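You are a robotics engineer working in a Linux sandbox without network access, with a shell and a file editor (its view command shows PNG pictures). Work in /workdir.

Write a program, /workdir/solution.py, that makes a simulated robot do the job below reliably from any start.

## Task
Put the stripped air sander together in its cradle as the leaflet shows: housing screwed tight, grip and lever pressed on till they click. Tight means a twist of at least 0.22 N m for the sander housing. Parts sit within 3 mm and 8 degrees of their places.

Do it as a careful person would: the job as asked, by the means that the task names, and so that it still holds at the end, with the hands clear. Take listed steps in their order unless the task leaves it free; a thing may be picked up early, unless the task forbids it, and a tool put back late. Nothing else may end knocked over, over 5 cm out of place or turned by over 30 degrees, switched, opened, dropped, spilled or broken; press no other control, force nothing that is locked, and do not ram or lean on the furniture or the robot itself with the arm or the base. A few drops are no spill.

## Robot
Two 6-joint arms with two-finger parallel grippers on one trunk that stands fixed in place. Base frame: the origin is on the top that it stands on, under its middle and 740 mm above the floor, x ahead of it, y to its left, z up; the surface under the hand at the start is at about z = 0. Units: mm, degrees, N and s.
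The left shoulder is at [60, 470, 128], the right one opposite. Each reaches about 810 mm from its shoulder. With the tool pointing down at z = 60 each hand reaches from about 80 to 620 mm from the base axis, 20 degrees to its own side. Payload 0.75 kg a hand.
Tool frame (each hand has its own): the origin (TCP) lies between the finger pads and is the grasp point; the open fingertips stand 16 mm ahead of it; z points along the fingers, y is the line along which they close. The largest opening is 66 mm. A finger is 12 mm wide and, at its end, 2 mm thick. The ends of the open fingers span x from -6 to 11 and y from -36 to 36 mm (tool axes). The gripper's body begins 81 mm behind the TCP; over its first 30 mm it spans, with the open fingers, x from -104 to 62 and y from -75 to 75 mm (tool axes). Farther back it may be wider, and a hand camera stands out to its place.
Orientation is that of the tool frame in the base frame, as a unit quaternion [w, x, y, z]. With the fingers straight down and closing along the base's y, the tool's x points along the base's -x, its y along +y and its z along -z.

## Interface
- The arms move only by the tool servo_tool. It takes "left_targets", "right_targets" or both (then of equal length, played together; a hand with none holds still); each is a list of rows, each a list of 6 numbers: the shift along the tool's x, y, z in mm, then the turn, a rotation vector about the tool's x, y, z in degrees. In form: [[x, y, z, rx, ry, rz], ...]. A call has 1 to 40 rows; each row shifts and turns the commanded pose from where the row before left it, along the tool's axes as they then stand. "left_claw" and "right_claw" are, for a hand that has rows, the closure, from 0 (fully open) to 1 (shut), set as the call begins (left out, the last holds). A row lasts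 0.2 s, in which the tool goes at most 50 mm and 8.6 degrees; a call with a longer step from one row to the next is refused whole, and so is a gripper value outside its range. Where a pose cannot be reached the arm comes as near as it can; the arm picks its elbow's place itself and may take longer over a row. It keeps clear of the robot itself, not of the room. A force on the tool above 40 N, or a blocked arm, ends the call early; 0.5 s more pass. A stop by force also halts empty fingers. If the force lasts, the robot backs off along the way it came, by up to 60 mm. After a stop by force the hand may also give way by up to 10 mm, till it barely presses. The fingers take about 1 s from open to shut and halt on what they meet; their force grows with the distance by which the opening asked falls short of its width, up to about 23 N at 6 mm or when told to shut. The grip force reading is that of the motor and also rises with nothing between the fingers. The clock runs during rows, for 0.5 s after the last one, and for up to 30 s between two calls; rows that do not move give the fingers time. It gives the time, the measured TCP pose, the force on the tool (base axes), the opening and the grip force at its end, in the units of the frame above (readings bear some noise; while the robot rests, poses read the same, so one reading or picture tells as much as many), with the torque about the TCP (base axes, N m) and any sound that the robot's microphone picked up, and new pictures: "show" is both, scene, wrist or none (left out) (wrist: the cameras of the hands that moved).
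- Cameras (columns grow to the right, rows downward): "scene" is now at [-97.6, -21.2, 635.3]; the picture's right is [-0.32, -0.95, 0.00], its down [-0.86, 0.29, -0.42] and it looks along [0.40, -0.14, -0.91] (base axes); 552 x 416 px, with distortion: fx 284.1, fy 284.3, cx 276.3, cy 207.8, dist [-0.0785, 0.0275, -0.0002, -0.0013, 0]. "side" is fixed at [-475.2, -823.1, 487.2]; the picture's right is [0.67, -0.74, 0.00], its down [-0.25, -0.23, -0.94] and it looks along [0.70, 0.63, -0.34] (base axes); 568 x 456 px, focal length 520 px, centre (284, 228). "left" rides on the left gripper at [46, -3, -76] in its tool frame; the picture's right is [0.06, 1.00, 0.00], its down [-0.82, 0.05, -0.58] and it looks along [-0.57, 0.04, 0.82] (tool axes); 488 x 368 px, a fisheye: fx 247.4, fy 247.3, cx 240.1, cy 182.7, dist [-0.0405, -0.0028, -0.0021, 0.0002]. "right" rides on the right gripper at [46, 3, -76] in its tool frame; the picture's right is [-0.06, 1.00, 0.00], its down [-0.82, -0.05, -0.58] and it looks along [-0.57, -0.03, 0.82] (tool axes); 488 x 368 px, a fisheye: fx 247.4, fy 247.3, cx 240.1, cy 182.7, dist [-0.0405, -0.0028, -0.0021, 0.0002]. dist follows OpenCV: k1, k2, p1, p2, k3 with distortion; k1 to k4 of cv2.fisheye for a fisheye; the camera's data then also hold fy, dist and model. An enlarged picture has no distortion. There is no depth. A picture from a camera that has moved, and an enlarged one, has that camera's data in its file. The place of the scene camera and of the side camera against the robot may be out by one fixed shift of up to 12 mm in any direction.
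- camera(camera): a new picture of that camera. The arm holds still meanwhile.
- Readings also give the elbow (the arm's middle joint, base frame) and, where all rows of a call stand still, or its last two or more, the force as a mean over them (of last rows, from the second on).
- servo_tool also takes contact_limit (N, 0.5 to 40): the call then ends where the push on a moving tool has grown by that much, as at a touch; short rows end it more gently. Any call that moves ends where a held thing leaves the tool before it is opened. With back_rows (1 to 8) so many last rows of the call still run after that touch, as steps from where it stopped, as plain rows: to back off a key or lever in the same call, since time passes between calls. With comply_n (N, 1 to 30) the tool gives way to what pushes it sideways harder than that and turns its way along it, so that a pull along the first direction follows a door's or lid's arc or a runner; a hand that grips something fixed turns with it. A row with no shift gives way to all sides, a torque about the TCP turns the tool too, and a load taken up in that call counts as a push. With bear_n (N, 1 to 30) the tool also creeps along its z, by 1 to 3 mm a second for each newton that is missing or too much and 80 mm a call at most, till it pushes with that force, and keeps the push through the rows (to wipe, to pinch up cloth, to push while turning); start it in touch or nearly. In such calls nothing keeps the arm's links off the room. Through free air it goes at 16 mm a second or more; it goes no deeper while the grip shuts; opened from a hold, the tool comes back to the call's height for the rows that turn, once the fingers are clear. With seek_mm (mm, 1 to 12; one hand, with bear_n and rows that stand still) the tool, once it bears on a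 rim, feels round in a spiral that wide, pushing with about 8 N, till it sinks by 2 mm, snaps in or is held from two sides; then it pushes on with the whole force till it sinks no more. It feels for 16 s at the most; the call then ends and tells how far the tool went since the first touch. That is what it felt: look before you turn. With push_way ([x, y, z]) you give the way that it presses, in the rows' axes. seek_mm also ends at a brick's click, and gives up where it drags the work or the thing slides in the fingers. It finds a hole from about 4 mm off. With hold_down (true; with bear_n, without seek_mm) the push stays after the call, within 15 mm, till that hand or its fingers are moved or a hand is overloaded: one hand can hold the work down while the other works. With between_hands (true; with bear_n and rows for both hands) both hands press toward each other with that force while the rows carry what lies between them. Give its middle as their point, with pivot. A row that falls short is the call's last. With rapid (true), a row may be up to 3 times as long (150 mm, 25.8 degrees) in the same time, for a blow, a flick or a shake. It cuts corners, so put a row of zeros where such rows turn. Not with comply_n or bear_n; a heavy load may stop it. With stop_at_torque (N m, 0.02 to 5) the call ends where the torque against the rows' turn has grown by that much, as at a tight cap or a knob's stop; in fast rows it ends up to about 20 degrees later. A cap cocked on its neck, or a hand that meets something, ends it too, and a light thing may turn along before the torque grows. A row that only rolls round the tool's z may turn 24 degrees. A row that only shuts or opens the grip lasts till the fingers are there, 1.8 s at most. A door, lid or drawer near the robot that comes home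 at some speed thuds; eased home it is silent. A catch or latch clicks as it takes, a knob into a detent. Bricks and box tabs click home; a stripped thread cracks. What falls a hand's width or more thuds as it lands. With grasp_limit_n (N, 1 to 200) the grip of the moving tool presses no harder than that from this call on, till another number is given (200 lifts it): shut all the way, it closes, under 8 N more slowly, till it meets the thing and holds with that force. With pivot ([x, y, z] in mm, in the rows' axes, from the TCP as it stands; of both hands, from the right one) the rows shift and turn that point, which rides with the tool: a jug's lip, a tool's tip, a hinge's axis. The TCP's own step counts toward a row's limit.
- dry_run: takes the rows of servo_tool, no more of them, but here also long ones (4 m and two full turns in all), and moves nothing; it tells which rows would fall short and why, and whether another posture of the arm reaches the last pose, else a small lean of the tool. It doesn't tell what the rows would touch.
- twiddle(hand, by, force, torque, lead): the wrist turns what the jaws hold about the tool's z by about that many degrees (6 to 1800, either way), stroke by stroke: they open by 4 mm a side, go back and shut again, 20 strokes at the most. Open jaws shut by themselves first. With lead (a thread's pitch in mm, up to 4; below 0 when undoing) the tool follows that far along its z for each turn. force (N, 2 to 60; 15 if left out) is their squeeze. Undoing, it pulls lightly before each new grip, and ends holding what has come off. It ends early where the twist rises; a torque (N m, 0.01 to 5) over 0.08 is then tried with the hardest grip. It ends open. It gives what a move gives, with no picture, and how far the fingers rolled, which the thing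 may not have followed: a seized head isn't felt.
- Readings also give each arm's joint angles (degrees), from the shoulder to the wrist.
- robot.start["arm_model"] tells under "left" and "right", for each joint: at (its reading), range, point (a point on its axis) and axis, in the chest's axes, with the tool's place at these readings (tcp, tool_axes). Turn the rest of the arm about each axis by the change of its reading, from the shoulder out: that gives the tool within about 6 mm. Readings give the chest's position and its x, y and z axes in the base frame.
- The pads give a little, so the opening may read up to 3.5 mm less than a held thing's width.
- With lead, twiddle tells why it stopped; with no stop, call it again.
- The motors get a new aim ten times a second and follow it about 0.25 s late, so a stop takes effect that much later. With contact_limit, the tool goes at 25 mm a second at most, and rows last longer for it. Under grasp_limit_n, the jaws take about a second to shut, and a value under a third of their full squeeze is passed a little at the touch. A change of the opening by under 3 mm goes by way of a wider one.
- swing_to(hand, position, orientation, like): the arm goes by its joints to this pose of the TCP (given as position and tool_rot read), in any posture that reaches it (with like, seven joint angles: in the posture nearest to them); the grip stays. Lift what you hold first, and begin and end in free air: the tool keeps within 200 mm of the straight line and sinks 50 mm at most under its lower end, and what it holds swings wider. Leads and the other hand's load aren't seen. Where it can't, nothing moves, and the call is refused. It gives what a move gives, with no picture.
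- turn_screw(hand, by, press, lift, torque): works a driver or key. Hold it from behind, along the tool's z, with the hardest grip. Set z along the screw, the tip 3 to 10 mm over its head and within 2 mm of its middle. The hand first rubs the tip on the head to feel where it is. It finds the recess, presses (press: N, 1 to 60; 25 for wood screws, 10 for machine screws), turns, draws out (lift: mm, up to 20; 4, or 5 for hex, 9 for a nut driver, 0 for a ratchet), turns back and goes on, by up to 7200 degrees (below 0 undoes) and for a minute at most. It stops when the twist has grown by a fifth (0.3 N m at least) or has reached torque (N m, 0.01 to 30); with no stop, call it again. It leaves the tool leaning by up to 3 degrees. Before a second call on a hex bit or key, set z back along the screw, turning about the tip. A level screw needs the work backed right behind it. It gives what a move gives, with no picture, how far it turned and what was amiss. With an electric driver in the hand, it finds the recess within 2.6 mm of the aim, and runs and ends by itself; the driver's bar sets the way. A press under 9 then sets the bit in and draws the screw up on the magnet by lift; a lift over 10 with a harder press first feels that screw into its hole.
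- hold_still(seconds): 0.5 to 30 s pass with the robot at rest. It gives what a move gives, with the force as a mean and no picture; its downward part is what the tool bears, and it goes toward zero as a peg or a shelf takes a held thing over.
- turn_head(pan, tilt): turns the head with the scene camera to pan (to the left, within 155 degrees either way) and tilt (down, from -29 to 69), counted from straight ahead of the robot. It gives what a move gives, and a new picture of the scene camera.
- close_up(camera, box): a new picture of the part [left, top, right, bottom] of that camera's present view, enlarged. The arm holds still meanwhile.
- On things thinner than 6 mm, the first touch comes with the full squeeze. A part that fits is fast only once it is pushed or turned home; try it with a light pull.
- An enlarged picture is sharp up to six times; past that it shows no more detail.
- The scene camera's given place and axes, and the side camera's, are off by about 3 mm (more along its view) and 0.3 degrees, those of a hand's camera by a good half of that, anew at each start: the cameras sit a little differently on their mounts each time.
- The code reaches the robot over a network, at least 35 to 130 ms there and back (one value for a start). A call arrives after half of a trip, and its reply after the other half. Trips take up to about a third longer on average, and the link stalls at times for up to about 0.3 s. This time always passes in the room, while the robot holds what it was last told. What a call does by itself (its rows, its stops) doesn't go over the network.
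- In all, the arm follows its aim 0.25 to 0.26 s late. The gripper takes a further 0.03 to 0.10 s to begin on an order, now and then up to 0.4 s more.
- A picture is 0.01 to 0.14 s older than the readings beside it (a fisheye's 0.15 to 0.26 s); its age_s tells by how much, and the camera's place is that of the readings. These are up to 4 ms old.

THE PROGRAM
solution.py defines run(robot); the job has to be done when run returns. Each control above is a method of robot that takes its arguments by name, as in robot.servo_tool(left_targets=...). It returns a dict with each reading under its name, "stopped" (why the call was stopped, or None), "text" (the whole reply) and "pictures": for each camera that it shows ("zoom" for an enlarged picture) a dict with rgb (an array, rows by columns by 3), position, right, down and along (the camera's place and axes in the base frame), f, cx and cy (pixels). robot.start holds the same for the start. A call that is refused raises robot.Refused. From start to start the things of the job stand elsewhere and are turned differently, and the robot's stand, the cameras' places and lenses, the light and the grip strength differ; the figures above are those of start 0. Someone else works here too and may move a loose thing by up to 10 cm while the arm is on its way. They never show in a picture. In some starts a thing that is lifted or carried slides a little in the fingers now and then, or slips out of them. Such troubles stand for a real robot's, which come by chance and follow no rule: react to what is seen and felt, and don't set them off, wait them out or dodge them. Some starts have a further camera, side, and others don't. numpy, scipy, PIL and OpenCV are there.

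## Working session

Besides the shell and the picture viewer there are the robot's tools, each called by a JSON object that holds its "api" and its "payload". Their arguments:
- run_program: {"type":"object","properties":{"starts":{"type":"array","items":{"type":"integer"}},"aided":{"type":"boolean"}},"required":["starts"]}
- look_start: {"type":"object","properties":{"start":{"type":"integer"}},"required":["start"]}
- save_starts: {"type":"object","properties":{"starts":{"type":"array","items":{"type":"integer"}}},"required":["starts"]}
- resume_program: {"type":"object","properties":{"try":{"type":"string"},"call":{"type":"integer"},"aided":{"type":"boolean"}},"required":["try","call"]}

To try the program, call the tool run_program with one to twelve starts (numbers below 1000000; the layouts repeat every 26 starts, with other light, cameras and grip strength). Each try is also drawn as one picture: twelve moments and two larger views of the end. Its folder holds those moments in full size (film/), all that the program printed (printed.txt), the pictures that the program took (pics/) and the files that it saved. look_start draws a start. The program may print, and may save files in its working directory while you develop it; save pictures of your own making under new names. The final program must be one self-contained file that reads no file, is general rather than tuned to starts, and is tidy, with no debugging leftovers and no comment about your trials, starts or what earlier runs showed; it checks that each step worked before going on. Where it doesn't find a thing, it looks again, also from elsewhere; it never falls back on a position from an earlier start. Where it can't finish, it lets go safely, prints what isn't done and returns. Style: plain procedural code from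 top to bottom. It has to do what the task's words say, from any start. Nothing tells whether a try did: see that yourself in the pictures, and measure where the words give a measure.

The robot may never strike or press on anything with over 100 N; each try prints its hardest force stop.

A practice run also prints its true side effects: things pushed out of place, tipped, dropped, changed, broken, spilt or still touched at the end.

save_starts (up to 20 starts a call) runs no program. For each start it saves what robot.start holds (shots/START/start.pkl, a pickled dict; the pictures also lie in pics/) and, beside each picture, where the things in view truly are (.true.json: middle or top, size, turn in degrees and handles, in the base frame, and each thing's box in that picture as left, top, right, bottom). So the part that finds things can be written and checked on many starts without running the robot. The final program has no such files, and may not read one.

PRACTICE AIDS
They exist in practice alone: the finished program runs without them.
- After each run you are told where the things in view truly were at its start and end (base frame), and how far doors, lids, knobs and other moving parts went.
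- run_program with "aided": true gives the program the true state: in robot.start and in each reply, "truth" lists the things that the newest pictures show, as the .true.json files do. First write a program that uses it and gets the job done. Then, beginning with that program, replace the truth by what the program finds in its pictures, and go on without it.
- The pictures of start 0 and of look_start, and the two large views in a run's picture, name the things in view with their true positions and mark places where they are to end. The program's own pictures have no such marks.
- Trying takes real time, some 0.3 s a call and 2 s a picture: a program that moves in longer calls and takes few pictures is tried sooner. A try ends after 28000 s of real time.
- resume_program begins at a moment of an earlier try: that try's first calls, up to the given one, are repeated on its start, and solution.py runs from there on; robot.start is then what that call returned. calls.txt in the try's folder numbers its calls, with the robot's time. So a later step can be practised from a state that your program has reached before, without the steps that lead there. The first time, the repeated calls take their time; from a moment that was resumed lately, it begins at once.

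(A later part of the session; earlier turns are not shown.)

{"api": "run_program", "payload": {"starts": [45,156,158,163,164,166,167,169,171,173,174,176], "aided": true}}

```text
start 45: the program ran to its end; ended at 1538 s after 458 calls; force stops 0; side effects: none; picture: runs/048_start45/film.png
truly, at the start (base frame, mm): ball bearing middle [202.0, 89.0, 22.0], turned -112.0 degrees; ball bearing middle [231.0, 163.0, 22.0], turned -112.0 degrees; bronze end plate middle [261.0, 237.0, 23.0], turned -82.0 degrees; motor cylinder middle [305.0, 133.0, 29.0], turned -87.0 degrees; slotted rotor middle [276.0, 59.0, 29.0], turned -102.0 degrees; bronze end plate middle [335.0, 208.0, 23.0], turned -152.0 degrees; sander housing middle [342.0, -317.0, 32.0], turned -65.0 degrees; palm grip middle [254.0, -496.0, 24.0], turned -79.0 degrees; paddle lever middle [201.0, -502.0, 24.0], turned -86.0 degrees; leaflet middle [602.0, -420.0, 133.0], turned -90.0 degrees; lever rest middle [224.0, -502.0, 28.0], turned -78.0 degrees; motor parts board middle [268.0, 148.0, 9.0], turned -112.0 degrees; sander foot middle [270.0, -87.0, 47.0], turned -90.0 degrees
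truly, at the end (base frame, mm): ball bearing middle [202.0, 89.0, 22.0], turned -112.0 degrees; ball bearing middle [231.0, 163.0, 22.0], turned -112.0 degrees; bronze end plate middle [261.0, 237.0, 23.0], turned -82.0 degrees; motor cylinder middle [305.0, 133.0, 29.0], turned -87.0 degrees; slotted rotor middle [276.0, 59.0, 29.0], turned -102.0 degrees; bronze end plate middle [335.0, 208.0, 23.0], turned -152.0 degrees; rotor vane middle [81.0, -146.0, 21.0], turned -91.0 degrees; rotor vane middle [81.0, -178.0, 21.0], turned -91.0 degrees; rotor vane middle [80.0, -210.0, 21.0], turned -91.0 degrees; rotor vane middle [79.0, -242.0, 21.0], turned -91.0 degrees; rotor vane middle [79.0, -274.0, 21.0], turned -91.0 degrees; sander housing middle [269.0, -129.0, 77.0], turned -91.0 degrees; palm grip middle [270.0, -101.0, 112.0], turned -60.0 degrees; paddle lever middle [269.0, -121.0, 105.0], turned -90.0 degrees; lever rest middle [252.0, -515.0, 28.0], turned -76.0 degrees; leaflet middle [602.0, -420.0, 133.0], turned -90.0 degrees
                                                                                                                                                                                                                                                                                                                                                                                                                                                                                                                                                                                                                                                                                                                                                                                                                                                                                                                                                                                                                                                                                                                                                                                                                                                                                                                                                                                          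                                                                                                                                                                                                                                                                                                                                                                                                                                                                                                                                                                                                                                                                                                                                                                                                                                                                                                                                                                                                  
real 3198 | securing the lever c135: the lever is no longer where it was | securing the lever c187: the lever is no longer where it was | securing the lever c239: the lever is no longer where it was

start 156: the program ran to its end; ended at 168 s after 115 calls; force stops 0; side effects: none; picture: runs/048_start156/film.png
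truly, at the start (base frame, mm): ball bearing middle [185.0, 88.0, 22.0], turned -105.0 degrees; ball bearing middle [206.0, 165.0, 22.0], turned -105.0 degrees; bronze end plate middle [226.0, 242.0, 23.0], turned -75.0 degrees; motor cylinder middle [283.0, 145.0, 29.0], turned -80.0 degrees; slotted rotor middle [262.0, 67.0, 29.0], turned -95.0 degrees; bronze end plate middle [303.0, 222.0, 23.0], turned -145.0 degrees; rotor vane middle [94.0, -171.0, 21.0], turned -122.0 degrees; rotor vane middle [77.0, -198.0, 21.0], turned -122.0 degrees; rotor vane middle [60.0, -225.0, 21.0], turned -122.0 degrees; rotor vane middle [43.0, -252.0, 21.0], turned -122.0 degrees; rotor vane middle [26.0, -279.0, 21.0], turned -122.0 degrees; sander housing middle [336.0, -309.0, 32.0], turned -68.0 degrees; palm grip middle [340.0, -458.0, 24.0], turned -84.0 degrees; paddle lever middle [272.0, -464.0, 36.0], turned -84.0 degrees; lever rest middle [310.0, -461.0, 28.0], turned -84.0 degrees; leaflet middle [550.0, -410.0, 133.0], turned -100.0 degrees
truly, at the end (base frame, mm): ball bearing middle [185.0, 88.0, 22.0], turned -105.0 degrees; ball bearing middle [206.0, 165.0, 22.0], turned -105.0 degrees; bronze end plate middle [226.0, 242.0, 23.0], turned -75.0 degrees; motor cylinder middle [283.0, 145.0, 29.0], turned -80.0 degrees; slotted rotor middle [381.0, 110.0, 16.0], turned -82.0 degrees; bronze end plate middle [303.0, 222.0, 23.0], turned -145.0 degrees; rotor vane middle [94.0, -171.0, 21.0], turned -122.0 degrees; rotor vane middle [77.0, -198.0, 21.0], turned -122.0 degrees; rotor vane middle [60.0, -225.0, 21.0], turned -122.0 degrees; rotor vane middle [43.0, -252.0, 21.0], turned -122.0 degrees; sander housing middle [336.0, -309.0, 32.0], turned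 -68.0 degrees; palm grip middle [339.0, -458.0, 24.0], turned -85.0 degrees; paddle lever middle [271.0, -463.0, 36.0], turned -85.0 degrees; lever rest middle [309.0, -461.0, 28.0], turned -85.0 degrees; leaflet middle [550.0, -410.0, 133.0], turned -100.0 degrees; motor parts board middle [244.0, 155.0, 9.0], turned -105.0 degrees
                                                                                                                                                                                                                                                                                                                                                                                                                                                                                                                                                                                                                                                                                                                                                                                                                                                                                                                                                                                                                                                                                                                                                                                                                                                                                                                                                                                                                                                                                                                                                                                                                                                                                                                                                                                                                                                                                                                                                                                                                                                                                                                                                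                                                                                                                                                                                                                                                                                                                                                                                                                                       
real 253 |

start 158: the program ran to its end; ended at 167 s after 118 calls; force stops 0; side effects: none; picture: runs/048_start158/film.png
truly, at the start (base frame, mm): ball bearing middle [243.0, 101.0, 22.0], turned -101.0 degrees; ball bearing middle [258.0, 180.0, 22.0], turned -101.0 degrees; bronze end plate middle [273.0, 258.0, 23.0], turned -71.0 degrees; motor cylinder middle [337.0, 165.0, 29.0], turned -76.0 degrees; slotted rotor middle [322.0, 86.0, 29.0], turned -91.0 degrees; bronze end plate middle [352.0, 243.0, 23.0], turned -141.0 degrees; rotor vane middle [210.0, -234.0, 21.0], turned -99.0 degrees; rotor vane middle [205.0, -266.0, 21.0], turned -99.0 degrees; rotor vane middle [201.0, -298.0, 21.0], turned -99.0 degrees; rotor vane middle [196.0, -329.0, 21.0], turned -99.0 degrees; rotor vane middle [191.0, -361.0, 21.0], turned -99.0 degrees; sander housing middle [397.0, -249.0, 32.0], turned -112.0 degrees; palm grip middle [404.0, -448.0, 24.0], turned -78.0 degrees; paddle lever middle [338.0, -461.0, 36.0], turned -78.0 degrees; lever rest middle [375.0, -454.0, 28.0], turned -78.0 degrees; vane holder middle [201.0, -298.0, 9.0], turned -99.0 degrees
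truly, at the end (base frame, mm): ball bearing middle [243.0, 101.0, 22.0], turned -101.0 degrees; ball bearing middle [258.0, 180.0, 22.0], turned -101.0 degrees; bronze end plate middle [273.0, 258.0, 23.0], turned -71.0 degrees; motor cylinder middle [337.0, 165.0, 29.0], turned -76.0 degrees; slotted rotor middle [297.0, 214.0, 28.0], turned -117.0 degrees; bronze end plate middle [352.0, 243.0, 23.0], turned -141.0 degrees; rotor vane middle [210.0, -234.0, 21.0], turned -99.0 degrees; rotor vane middle [205.0, -266.0, 21.0], turned -99.0 degrees; rotor vane middle [201.0, -298.0, 21.0], turned -99.0 degrees; rotor vane middle [196.0, -329.0, 21.0], turned -99.0 degrees; rotor vane middle [191.0, -361.0, 21.0], turned -99.0 degrees; sander housing middle [397.0, -249.0, 32.0], turned -112.0 degrees; palm grip middle [404.0, -448.0, 24.0], turned -78.0 degrees; paddle lever middle [336.0, -460.0, 36.0], turned -78.0 degrees; lever rest middle [375.0, -454.0, 28.0], turned -78.0 degrees; leaflet middle [583.0, -495.0, 133.0], turned -83.0 degrees
                                                                                                                                                                                                                                                                                                                                                                                                                                                                                                                                                                                                                                                                                                                                                                                                                                                                                                                                                                                                                                                                                                                                                                                                                                                                                                                                                                                    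                                                                                                                                                                                                                                                                                                                                                                                                                                                                                                                                                                                                                                                                                                                                                                                                                                                                                                                                                                                                                                                                                                                                                                                                   
real 255 |

start 163: the program ran to its end; ended at 154 s after 115 calls; force stops 0; side effects: none; picture: runs/048_start163/film.png
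truly, at the start (base frame, mm): ball bearing middle [270.0, 148.0, 22.0], turned -91.0 degrees; ball bearing middle [271.0, 228.0, 22.0], turned -91.0 degrees; bronze end plate middle [273.0, 308.0, 23.0], turned -61.0 degrees; motor cylinder middle [351.0, 226.0, 29.0], turned -66.0 degrees; slotted rotor middle [350.0, 146.0, 29.0], turned -81.0 degrees; bronze end plate middle [353.0, 306.0, 23.0], turned -131.0 degrees; rotor vane middle [113.0, -122.0, 21.0], turned -67.0 degrees; rotor vane middle [126.0, -152.0, 21.0], turned -67.0 degrees; rotor vane middle [138.0, -181.0, 21.0], turned -67.0 degrees; rotor vane middle [150.0, -211.0, 21.0], turned -67.0 degrees; rotor vane middle [162.0, -241.0, 21.0], turned -67.0 degrees; sander housing middle [345.0, -280.0, 32.0], turned -73.0 degrees; palm grip middle [322.0, -436.0, 24.0], turned -65.0 degrees; paddle lever middle [260.0, -464.0, 36.0], turned -65.0 degrees; sander foot middle [270.0, -38.0, 47.0], turned -90.0 degrees; leaflet middle [594.0, -401.0, 133.0], turned -107.0 degrees
truly, at the end (base frame, mm): ball bearing middle [270.0, 148.0, 22.0], turned -91.0 degrees; ball bearing middle [272.0, 228.0, 22.0], turned -91.0 degrees; bronze end plate middle [273.0, 308.0, 23.0], turned -61.0 degrees; motor cylinder middle [351.0, 226.0, 29.0], turned -66.0 degrees; slotted rotor middle [306.0, 262.0, 28.0], turned 122.0 degrees; bronze end plate middle [353.0, 306.0, 23.0], turned -131.0 degrees; rotor vane middle [113.0, -122.0, 21.0], turned -67.0 degrees; rotor vane middle [126.0, -152.0, 21.0], turned -67.0 degrees; rotor vane middle [138.0, -181.0, 21.0], turned -67.0 degrees; rotor vane middle [150.0, -211.0, 21.0], turned -67.0 degrees; rotor vane middle [162.0, -241.0, 21.0], turned -67.0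 degrees; sander housing middle [345.0, -280.0, 32.0], turned -73.0 degrees; palm grip middle [322.0, -436.0, 24.0], turned -65.0 degrees; paddle lever middle [259.0, -463.0, 36.0], turned -65.0 degrees; lever rest middle [295.0, -449.0, 28.0], turned -65.0 degrees; motor parts board middle [312.0, 227.0, 9.0], turned -91.0 degrees
                                                                                                                                                                                                                                                                                                                                                                                                                                                                                                                                                                                                                                                                                                                                                                                                                                                                                                                                                                                                                                                                                                                                                                                                                                                                                                                                                                                                                                                                                                                                                                                                                                                                                                                                                                                                                                                                                                                                                                                                                                                                                                                                                  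                                                                                                                                                                                                                                                                                                                                                                                                                                     
real 251 |

start 164: the program ran to its end; ended at 183 s after 114 calls; force stops 0; side effects: none; picture: runs/048_start164/film.png
truly, at the start (base frame, mm): ball bearing middle [134.0, 99.0, 22.0], turned -77.0 degrees; ball bearing middle [115.0, 177.0, 22.0], turned -77.0 degrees; bronze end plate middle [96.0, 255.0, 23.0], turned -47.0 degrees; motor cylinder middle [193.0, 196.0, 29.0], turned -52.0 degrees; slotted rotor middle [212.0, 118.0, 29.0], turned -67.0 degrees; bronze end plate middle [174.0, 273.0, 23.0], turned -117.0 degrees; sander housing middle [357.0, -234.0, 32.0], turned -92.0 degrees; palm grip middle [341.0, -493.0, 24.0], turned -78.0 degrees; paddle lever middle [275.0, -506.0, 36.0], turned -78.0 degrees; leaflet middle [546.0, -435.0, 133.0], turned -88.0 degrees; lever rest middle [312.0, -499.0, 28.0], turned -78.0 degrees; vane holder middle [94.0, -235.0, 9.0], turned -101.0 degrees
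truly, at the end (base frame, mm): ball bearing middle [134.0, 99.0, 22.0], turned -77.0 degrees; ball bearing middle [115.0, 177.0, 22.0], turned -77.0 degrees; bronze end plate middle [96.0, 255.0, 23.0], turned -47.0 degrees; motor cylinder middle [193.0, 196.0, 29.0], turned -52.0 degrees; slotted rotor middle [293.0, 156.0, 16.0], turned -155.0 degrees; bronze end plate middle [174.0, 273.0, 23.0], turned -117.0 degrees; rotor vane middle [107.0, -172.0, 21.0], turned -101.0 degrees; rotor vane middle [101.0, -204.0, 21.0], turned -101.0 degrees; rotor vane middle [94.0, -235.0, 21.0], turned -101.0 degrees; rotor vane middle [88.0, -266.0, 21.0], turned -101.0 degrees; rotor vane middle [82.0, -298.0, 21.0], turned -101.0 degrees; sander housing middle [357.0, -234.0, 32.0], turned -92.0 degrees; palm grip middle [341.0, -493.0, 24.0], turned -78.0 degrees; paddle lever middle [273.0, -506.0, 36.0], turned -78.0 degrees; lever rest middle [311.0, -499.0, 28.0], turned -78.0 degrees; leaflet middle [546.0, -435.0, 133.0], turned -88.0 degrees
                                                                                                                                                                                                                                                                                                                                                                                                                                                                                                                                                                                                                                                                                                                                                                                                                                                                                                                                                                                                                                                                                                                                                                                                                                                                                                                                                                                       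                                                                                                                                                                                                                                                                                                                                                                                                                                                                                                                                                                                                                                                                                                                                                                                                                                                                                                                                                                                                                                                                                                                                                                                                
real 265 |

start 166: the program ran to its end; ended at 172 s after 116 calls; force stops 0; side effects: none; picture: runs/048_start166/film.png
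truly, at the start (base frame, mm): ball bearing middle [185.0, 159.0, 22.0], turned -108.0 degrees; ball bearing middle [209.0, 235.0, 22.0], turned -108.0 degrees; bronze end plate middle [234.0, 311.0, 23.0], turned -78.0 degrees; motor cylinder middle [285.0, 210.0, 29.0], turned -83.0 degrees; slotted rotor middle [261.0, 134.0, 29.0], turned -98.0 degrees; bronze end plate middle [310.0, 286.0, 23.0], turned -148.0 degrees; rotor vane middle [166.0, -128.0, 21.0], turned -91.0 degrees; rotor vane middle [166.0, -160.0, 21.0], turned -91.0 degrees; rotor vane middle [165.0, -192.0, 21.0], turned -91.0 degrees; rotor vane middle [165.0, -224.0, 21.0], turned -91.0 degrees; rotor vane middle [164.0, -256.0, 21.0], turned -91.0 degrees; sander housing middle [375.0, -270.0, 32.0], turned -81.0 degrees; palm grip middle [385.0, -433.0, 24.0], turned -80.0 degrees; paddle lever middle [318.0, -444.0, 36.0], turned -80.0 degrees; sander foot middle [270.0, -38.0, 47.0], turned -90.0 degrees; motor parts board middle [247.0, 222.0, 9.0], turned -108.0 degrees
truly, at the end (base frame, mm): ball bearing middle [185.0, 159.0, 22.0], turned -108.0 degrees; ball bearing middle [209.0, 235.0, 22.0], turned -108.0 degrees; bronze end plate middle [234.0, 311.0, 23.0], turned -78.0 degrees; motor cylinder middle [285.0, 210.0, 29.0], turned -83.0 degrees; slotted rotor middle [255.0, 268.0, 28.0], turned -139.0 degrees; bronze end plate middle [310.0, 286.0, 23.0], turned -148.0 degrees; rotor vane middle [166.0, -128.0, 21.0], turned -91.0 degrees; rotor vane middle [166.0, -160.0, 21.0], turned -91.0 degrees; rotor vane middle [165.0, -192.0, 21.0], turned -91.0 degrees; rotor vane middle [165.0, -224.0, 21.0], turned -91.0 degrees; rotor vane middle [164.0, -256.0, 21.0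], turned -91.0 degrees; sander housing middle [375.0, -270.0, 32.0], turned -81.0 degrees; palm grip middle [383.0, -434.0, 24.0], turned -81.0 degrees; paddle lever middle [332.0, -350.0, 21.0], turned -122.0 degrees; lever rest middle [354.0, -439.0, 28.0], turned -81.0 degrees; leaflet middle [558.0, -441.0, 133.0], turned -85.0 degrees
                                                                                                                                                                                                                                                                                                                                                                                                                                                                                                                                                                                                                                                                                                                                                                                                                                                                                                                                                                                                                                                                                                                                                                                                                                                                                                                                                                                                                                                                                                                                                                                                                                                                                                                                                                                                                                                                                                                                                                                                                                                                                                                                         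                                                                                                                                                                                                                                                                                                                                                                                                                                              
real 254 |

start 167: the program ran to its end; ended at 157 s after 117 calls; force stops 0; side effects: none; picture: runs/048_start167/film.png
truly, at the start (base frame, mm): ball bearing middle [270.0, 85.0, 22.0], turned -98.0 degrees; ball bearing middle [281.0, 164.0, 22.0], turned -98.0 degrees; bronze end plate middle [292.0, 243.0, 23.0], turned -68.0 degrees; motor cylinder middle [360.0, 153.0, 29.0], turned -73.0 degrees; slotted rotor middle [350.0, 74.0, 29.0], turned -88.0 degrees; bronze end plate middle [371.0, 232.0, 23.0], turned -138.0 degrees; rotor vane middle [174.0, -250.0, 21.0], turned -127.0 degrees; rotor vane middle [155.0, -276.0, 21.0], turned -127.0 degrees; rotor vane middle [135.0, -302.0, 21.0], turned -127.0 degrees; rotor vane middle [116.0, -327.0, 21.0], turned -127.0 degrees; rotor vane middle [97.0, -353.0, 21.0], turned -127.0 degrees; sander housing middle [360.0, -258.0, 32.0], turned -101.0 degrees; palm grip middle [396.0, -480.0, 24.0], turned -88.0 degrees; paddle lever middle [328.0, -482.0, 36.0], turned -88.0 degrees; vane holder middle [135.0, -302.0, 9.0], turned -127.0 degrees; lever rest middle [366.0, -481.0, 28.0], turned -88.0 degrees
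truly, at the end (base frame, mm): ball bearing middle [270.0, 84.0, 22.0], turned -98.0 degrees; ball bearing middle [281.0, 164.0, 22.0], turned -98.0 degrees; bronze end plate middle [292.0, 243.0, 23.0], turned -68.0 degrees; motor cylinder middle [360.0, 153.0, 29.0], turned -73.0 degrees; slotted rotor middle [328.0, 207.0, 28.0], turned 139.0 degrees; bronze end plate middle [371.0, 232.0, 23.0], turned -138.0 degrees; rotor vane middle [174.0, -250.0, 21.0], turned -127.0 degrees; rotor vane middle [155.0, -276.0, 21.0], turned -127.0 degrees; rotor vane middle [135.0, -302.0, 21.0], turned -127.0 degrees; rotor vane middle [116.0, -327.0, 21.0], turned -127.0 degrees; rotor vane middle [97.0, -353.0, 21.0], turned -127.0 degrees; sander housing middle [360.0, -258.0, 32.0], turned -101.0 degrees; palm grip middle [395.0, -481.0, 24.0], turned -89.0 degrees; paddle lever middle [292.0, -210.0, 10.0], turned -90.0 degrees; lever rest middle [365.0, -482.0, 28.0], turned -89.0 degrees; leaflet middle [583.0, -387.0, 133.0], turned -85.0 degrees
                                                                                                                                                                                                                                                                                                                                                                                                                                                                                                                                                                                                                                                                                                                                                                                                                                                                                                                                                                                                                                                                                                                                                                                                                                                                                                                                                                                    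                                                                                                                                                                                                                                                                                                                                                                                                                                                                                                                                                                                                                                                                                                                                                                                                                                                                                                                                                                                                                                                                                                                                                                                                   
real 251 |

start 169: the program ran to its end; ended at 144 s after 108 calls; force stops 0; side effects: none; picture: runs/048_start169/film.png
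truly, at the start (base frame, mm): ball bearing middle [235.0, 111.0, 22.0], turned -92.0 degrees; ball bearing middle [238.0, 191.0, 22.0], turned -92.0 degrees; bronze end plate middle [241.0, 270.0, 23.0], turned -62.0 degrees; motor cylinder middle [317.0, 188.0, 29.0], turned -67.0 degrees; slotted rotor middle [315.0, 108.0, 29.0], turned -82.0 degrees; bronze end plate middle [320.0, 268.0, 23.0], turned -132.0 degrees; rotor vane middle [107.0, -186.0, 21.0], turned -51.0 degrees; rotor vane middle [127.0, -211.0, 21.0], turned -51.0 degrees; rotor vane middle [147.0, -235.0, 21.0], turned -51.0 degrees; rotor vane middle [167.0, -260.0, 21.0], turned -51.0 degrees; rotor vane middle [187.0, -285.0, 21.0], turned -51.0 degrees; sander housing middle [321.0, -292.0, 32.0], turned -75.0 degrees; palm grip middle [337.0, -449.0, 24.0], turned -89.0 degrees; paddle lever middle [269.0, -449.0, 36.0], turned -89.0 degrees; lever rest middle [307.0, -449.0, 28.0], turned -89.0 degrees; motor parts board middle [277.0, 189.0, 9.0], turned -92.0 degrees
truly, at the end (base frame, mm): ball bearing middle [235.0, 111.0, 22.0], turned -92.0 degrees; ball bearing middle [238.0, 191.0, 22.0], turned -92.0 degrees; bronze end plate middle [240.0, 270.0, 23.0], turned -62.0 degrees; motor cylinder middle [317.0, 188.0, 29.0], turned -67.0 degrees; slotted rotor middle [277.0, 238.0, 28.0], turned 162.0 degrees; bronze end plate middle [320.0, 268.0, 23.0], turned -132.0 degrees; rotor vane middle [107.0, -186.0, 21.0], turned -51.0 degrees; rotor vane middle [127.0, -211.0, 21.0], turned -51.0 degrees; rotor vane middle [147.0, -235.0, 21.0], turned -51.0 degrees; rotor vane middle [167.0, -260.0, 21.0], turned -51.0 degrees; rotor vane middle [187.0, -285.0, 21.0], turned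 -51.0 degrees; sander housing middle [321.0, -292.0, 32.0], turned -75.0 degrees; palm grip middle [336.0, -449.0, 24.0], turned -90.0 degrees; paddle lever middle [274.0, -423.0, 36.0], turned -79.0 degrees; lever rest middle [306.0, -450.0, 28.0], turned -90.0 degrees; leaflet middle [587.0, -410.0, 133.0], turned -70.0 degrees
                                                                                                                                                                                                                                                                                                                                                                                                                                                                                                                                                                                                                                                                                                                                                                                                                                                                                                                                                                                                                                                                                                                                                                                                                                                                                                                                                                                                                                                                                                                                                                                                                                                                                                                                                                                                                                                                                                                                                                                                                                                                                                                                                   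                                                                                                                                                                                                                                                                                                                                                                                                                                    
real 243 |

start 171: the program ran to its end; ended at 158 s after 110 calls; force stops 0; side effects: none; picture: runs/048_start171/film.png
truly, at the start (base frame, mm): ball bearing middle [162.0, 158.0, 22.0], turned -122.0 degrees; ball bearing middle [205.0, 226.0, 22.0], turned -122.0 degrees; bronze end plate middle [248.0, 293.0, 23.0], turned -92.0 degrees; motor cylinder middle [273.0, 183.0, 29.0], turned -97.0 degrees; slotted rotor middle [230.0, 115.0, 29.0], turned -112.0 degrees; bronze end plate middle [315.0, 251.0, 23.0], turned -162.0 degrees; rotor vane middle [130.0, -168.0, 21.0], turned -68.0 degrees; rotor vane middle [142.0, -198.0, 21.0], turned -68.0 degrees; sander housing middle [388.0, -230.0, 32.0], turned -80.0 degrees; palm grip middle [385.0, -421.0, 24.0], turned -101.0 degrees; paddle lever middle [319.0, -406.0, 36.0], turned -101.0 degrees; sander foot middle [270.0, -37.0, 47.0], turned -90.0 degrees; motor parts board middle [239.0, 204.0, 9.0], turned -122.0 degrees; lever rest middle [356.0, -415.0, 28.0], turned -101.0 degrees; vane holder middle [118.0, -139.0, 9.0], turned -68.0 degrees; leaflet middle [635.0, -429.0, 133.0], turned -97.0 degrees
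truly, at the end (base frame, mm): ball bearing middle [162.0, 158.0, 22.0], turned -122.0 degrees; ball bearing middle [205.0, 226.0, 22.0], turned -122.0 degrees; bronze end plate middle [248.0, 293.0, 23.0], turned -92.0 degrees; motor cylinder middle [273.0, 183.0, 29.0], turned -97.0 degrees; slotted rotor middle [381.0, 159.0, 16.0], turned -56.0 degrees; bronze end plate middle [315.0, 251.0, 23.0], turned -162.0 degrees; rotor vane middle [95.0, -79.0, 21.0], turned -68.0 degrees; rotor vane middle [107.0, -109.0, 21.0], turned -68.0 degrees; rotor vane middle [118.0, -139.0, 21.0], turned -68.0 degrees; rotor vane middle [130.0, -168.0, 21.0], turned -68.0 degrees; rotor vane middle [142.0, -198.0, 21.0], turned -68.0 degrees; sander housing middle [388.0, -230.0, 32.0], turned -80.0 degrees; palm grip middle [384.0, -421.0, 24.0], turned -102.0 degrees; paddle lever middle [318.0, -406.0, 36.0], turned -101.0 degrees; lever rest middle [355.0, -415.0, 28.0], turned -102.0 degrees; motor parts board middle [239.0, 204.0, 9.0], turned -122.0 degrees
                                                                                                                                                                                                                                                                                                                                                                                                                                                                                                                                                                                                                                                                                                                                                                                                                                                                                                                                                                                                                                                                                                                                                                                                                                                                                                                                                                             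                                                                                                                                                                                                                                                                                                                                                                                                                                                                                                                                                                                                                                                                                                                                                                                                                                                                                                                                                                                                                                                                                                                                                                                                          
real 234 |

start 173: the program ran to its end; ended at 163 s after 113 calls; force stops 0; side effects: none; picture: runs/048_start173/film.png
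truly, at the start (base frame, mm): ball bearing middle [159.0, 80.0, 22.0], turned -99.0 degrees; ball bearing middle [172.0, 159.0, 22.0], turned -99.0 degrees; bronze end plate middle [185.0, 237.0, 23.0], turned -69.0 degrees; motor cylinder middle [251.0, 145.0, 29.0], turned -74.0 degrees; slotted rotor middle [238.0, 66.0, 29.0], turned -89.0 degrees; bronze end plate middle [264.0, 224.0, 23.0], turned -139.0 degrees; rotor vane middle [186.0, -215.0, 21.0], turned -118.0 degrees; rotor vane middle [171.0, -244.0, 21.0], turned -118.0 degrees; rotor vane middle [155.0, -272.0, 21.0], turned -118.0 degrees; rotor vane middle [140.0, -300.0, 21.0], turned -118.0 degrees; rotor vane middle [125.0, -328.0, 21.0], turned -118.0 degrees; sander housing middle [322.0, -289.0, 32.0], turned -95.0 degrees; palm grip middle [330.0, -479.0, 24.0], turned -61.0 degrees; paddle lever middle [270.0, -511.0, 36.0], turned -61.0 degrees; lever rest middle [304.0, -493.0, 28.0], turned -61.0 degrees; leaflet middle [548.0, -427.0, 133.0], turned -88.0 degrees
truly, at the end (base frame, mm): ball bearing middle [159.0, 80.0, 22.0], turned -99.0 degrees; ball bearing middle [172.0, 158.0, 22.0], turned -99.0 degrees; bronze end plate middle [185.0, 237.0, 23.0], turned -69.0 degrees; motor cylinder middle [251.0, 145.0, 29.0], turned -74.0 degrees; slotted rotor middle [217.0, 200.0, 28.0], turned 160.0 degrees; bronze end plate middle [264.0, 224.0, 23.0], turned -139.0 degrees; rotor vane middle [186.0, -215.0, 21.0], turned -118.0 degrees; rotor vane middle [171.0, -244.0, 21.0], turned -118.0 degrees; rotor vane middle [155.0, -272.0, 21.0], turned -118.0 degrees; rotor vane middle [140.0, -300.0, 21.0], turned -118.0 degrees; rotor vane middle [125.0, -328.0, 21.0], turned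 -118.0 degrees; sander housing middle [322.0, -289.0, 32.0], turned -95.0 degrees; palm grip middle [330.0, -479.0, 24.0], turned -61.0 degrees; paddle lever middle [270.0, -510.0, 36.0], turned -61.0 degrees; lever rest middle [304.0, -493.0, 28.0], turned -61.0 degrees; leaflet middle [548.0, -427.0, 133.0], turned -88.0 degrees
                                                                                                                                                                                                                                                                                                                                                                                                                                                                                                                                                                                                                                                                                                                                                                                                                                                                                                                                                                                                                                                                                                                                                                                                                                                                                                                                                                                                                                                                                                                                                                                                                                                                                                                                                                                                                                                                                                                                                                                                                                                                                                                                                  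                                                                                                                                                                                                                                                                                                                                                                                                                                     
real 246 |

start 174: the program ran to its end; ended at 153 s after 110 calls; force stops 0; side effects: none; picture: runs/048_start174/film.png
truly, at the start (base frame, mm): ball bearing middle [320.0, 139.0, 22.0], turned -64.0 degrees; ball bearing middle [285.0, 210.0, 22.0], turned -64.0 degrees; bronze end plate middle [250.0, 282.0, 23.0], turned -34.0 degrees; motor cylinder middle [356.0, 246.0, 29.0], turned -39.0 degrees; slotted rotor middle [392.0, 174.0, 29.0], turned -54.0 degrees; bronze end plate middle [321.0, 317.0, 23.0], turned -104.0 degrees; rotor vane middle [178.0, -172.0, 21.0], turned -98.0 degrees; rotor vane middle [174.0, -204.0, 21.0], turned -98.0 degrees; rotor vane middle [170.0, -235.0, 21.0], turned -98.0 degrees; rotor vane middle [165.0, -267.0, 21.0], turned -98.0 degrees; rotor vane middle [161.0, -299.0, 21.0], turned -98.0 degrees; sander housing middle [286.0, -203.0, 32.0], turned -99.0 degrees; palm grip middle [392.0, -419.0, 24.0], turned -79.0 degrees; paddle lever middle [325.0, -431.0, 36.0], turned -79.0 degrees; sander foot middle [270.0, -38.0, 47.0], turned -90.0 degrees; motor parts board middle [321.0, 228.0, 9.0], turned -64.0 degrees
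truly, at the end (base frame, mm): ball bearing middle [320.0, 139.0, 22.0], turned -64.0 degrees; ball bearing middle [285.0, 210.0, 22.0], turned -64.0 degrees; bronze end plate middle [250.0, 282.0, 23.0], turned -34.0 degrees; motor cylinder middle [356.0, 246.0, 29.0], turned -39.0 degrees; slotted rotor middle [478.0, 201.0, 16.0], turned -47.0 degrees; bronze end plate middle [321.0, 317.0, 23.0], turned -104.0 degrees; rotor vane middle [178.0, -172.0, 21.0], turned -98.0 degrees; rotor vane middle [174.0, -204.0, 21.0], turned -98.0 degrees; rotor vane middle [170.0, -235.0, 21.0], turned -98.0 degrees; rotor vane middle [165.0, -267.0, 21.0], turned -98.0 degrees; rotor vane middle [161.0, -299.0, 21.0], turned -98.0 degrees; sander housing middle [286.0, -203.0, 32.0], turned -99.0 degrees; palm grip middle [392.0, -419.0, 24.0], turned -79.0 degrees; paddle lever middle [324.0, -430.0, 36.0], turned -78.0 degrees; lever rest middle [362.0, -425.0, 28.0], turned -79.0 degrees; motor parts board middle [321.0, 228.0, 9.0], turned -64.0 degrees
                                                                                                                                                                                                                                                                                                                                                                                                                                                                                                                                                                                                                                                                                                                                                                                                                                                                                                                                                                                                                                                                                                                                                                                                                                                                                                                                                                                 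                                                                                                                                                                                                                                                                                                                                                                                                                                                                                                                                                                                                                                                                                                                                                                                                                                                                                                                                                                                                                                                                                                                                                                                                      
real 228 |

start 176: the program ran to its end; ended at 158 s after 116 calls; force stops 0; side effects: none; picture: runs/048_start176/film.png
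truly, at the start (base frame, mm): ball bearing middle [252.0, 119.0, 22.0], turned -58.0 degrees; ball bearing middle [209.0, 187.0, 22.0], turned -58.0 degrees; bronze end plate middle [167.0, 255.0, 23.0], turned -28.0 degrees; motor cylinder middle [277.0, 230.0, 29.0], turned -33.0 degrees; slotted rotor middle [320.0, 162.0, 29.0], turned -48.0 degrees; bronze end plate middle [235.0, 297.0, 23.0], turned -98.0 degrees; rotor vane middle [220.0, -183.0, 21.0], turned -96.0 degrees; rotor vane middle [217.0, -215.0, 21.0], turned -96.0 degrees; rotor vane middle [213.0, -247.0, 21.0], turned -96.0 degrees; rotor vane middle [210.0, -279.0, 21.0], turned -96.0 degrees; rotor vane middle [207.0, -311.0, 21.0], turned -96.0 degrees; sander housing middle [350.0, -264.0, 32.0], turned -91.0 degrees; palm grip middle [376.0, -459.0, 24.0], turned -118.0 degrees; paddle lever middle [316.0, -427.0, 36.0], turned -118.0 degrees; sander foot middle [270.0, -38.0, 47.0], turned -90.0 degrees; motor parts board middle [243.0, 208.0, 9.0], turned -58.0 degrees
truly, at the end (base frame, mm): ball bearing middle [252.0, 119.0, 22.0], turned -58.0 degrees; ball bearing middle [209.0, 187.0, 22.0], turned -58.0 degrees; bronze end plate middle [167.0, 255.0, 23.0], turned -28.0 degrees; motor cylinder middle [277.0, 229.0, 29.0], turned -33.0 degrees; slotted rotor middle [268.0, 180.0, 28.0], turned -19.0 degrees; bronze end plate middle [235.0, 297.0, 23.0], turned -98.0 degrees; rotor vane middle [220.0, -183.0, 21.0], turned -96.0 degrees; rotor vane middle [217.0, -215.0, 21.0], turned -96.0 degrees; rotor vane middle [213.0, -247.0, 21.0], turned -96.0 degrees; rotor vane middle [210.0, -279.0, 21.0], turned -96.0 degrees; rotor vane middle [207.0, -311.0, 21.0], turned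 -96.0 degrees; sander housing middle [350.0, -264.0, 32.0], turned -91.0 degrees; palm grip middle [375.0, -459.0, 24.0], turned -118.0 degrees; paddle lever middle [316.0, -426.0, 36.0], turned -118.0 degrees; lever rest middle [349.0, -445.0, 28.0], turned -118.0 degrees; motor parts board middle [243.0, 208.0, 9.0], turned -58.0 degrees
                                                                                                                                                                                                                                                                                                                                                                                                                                                                                                                                                                                                                                                                                                                                                                                                                                                                                                                                                                                                                                                                                                                                                                                                                                                                                                                                                                                                                                                                                                                                                                                                                                                                                                                                                                                                                                                                                                                                                                                                                                                                                                                                         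                                                                                                                                                                                                                                                                                                                                                                                                                                              
real 251 |
```

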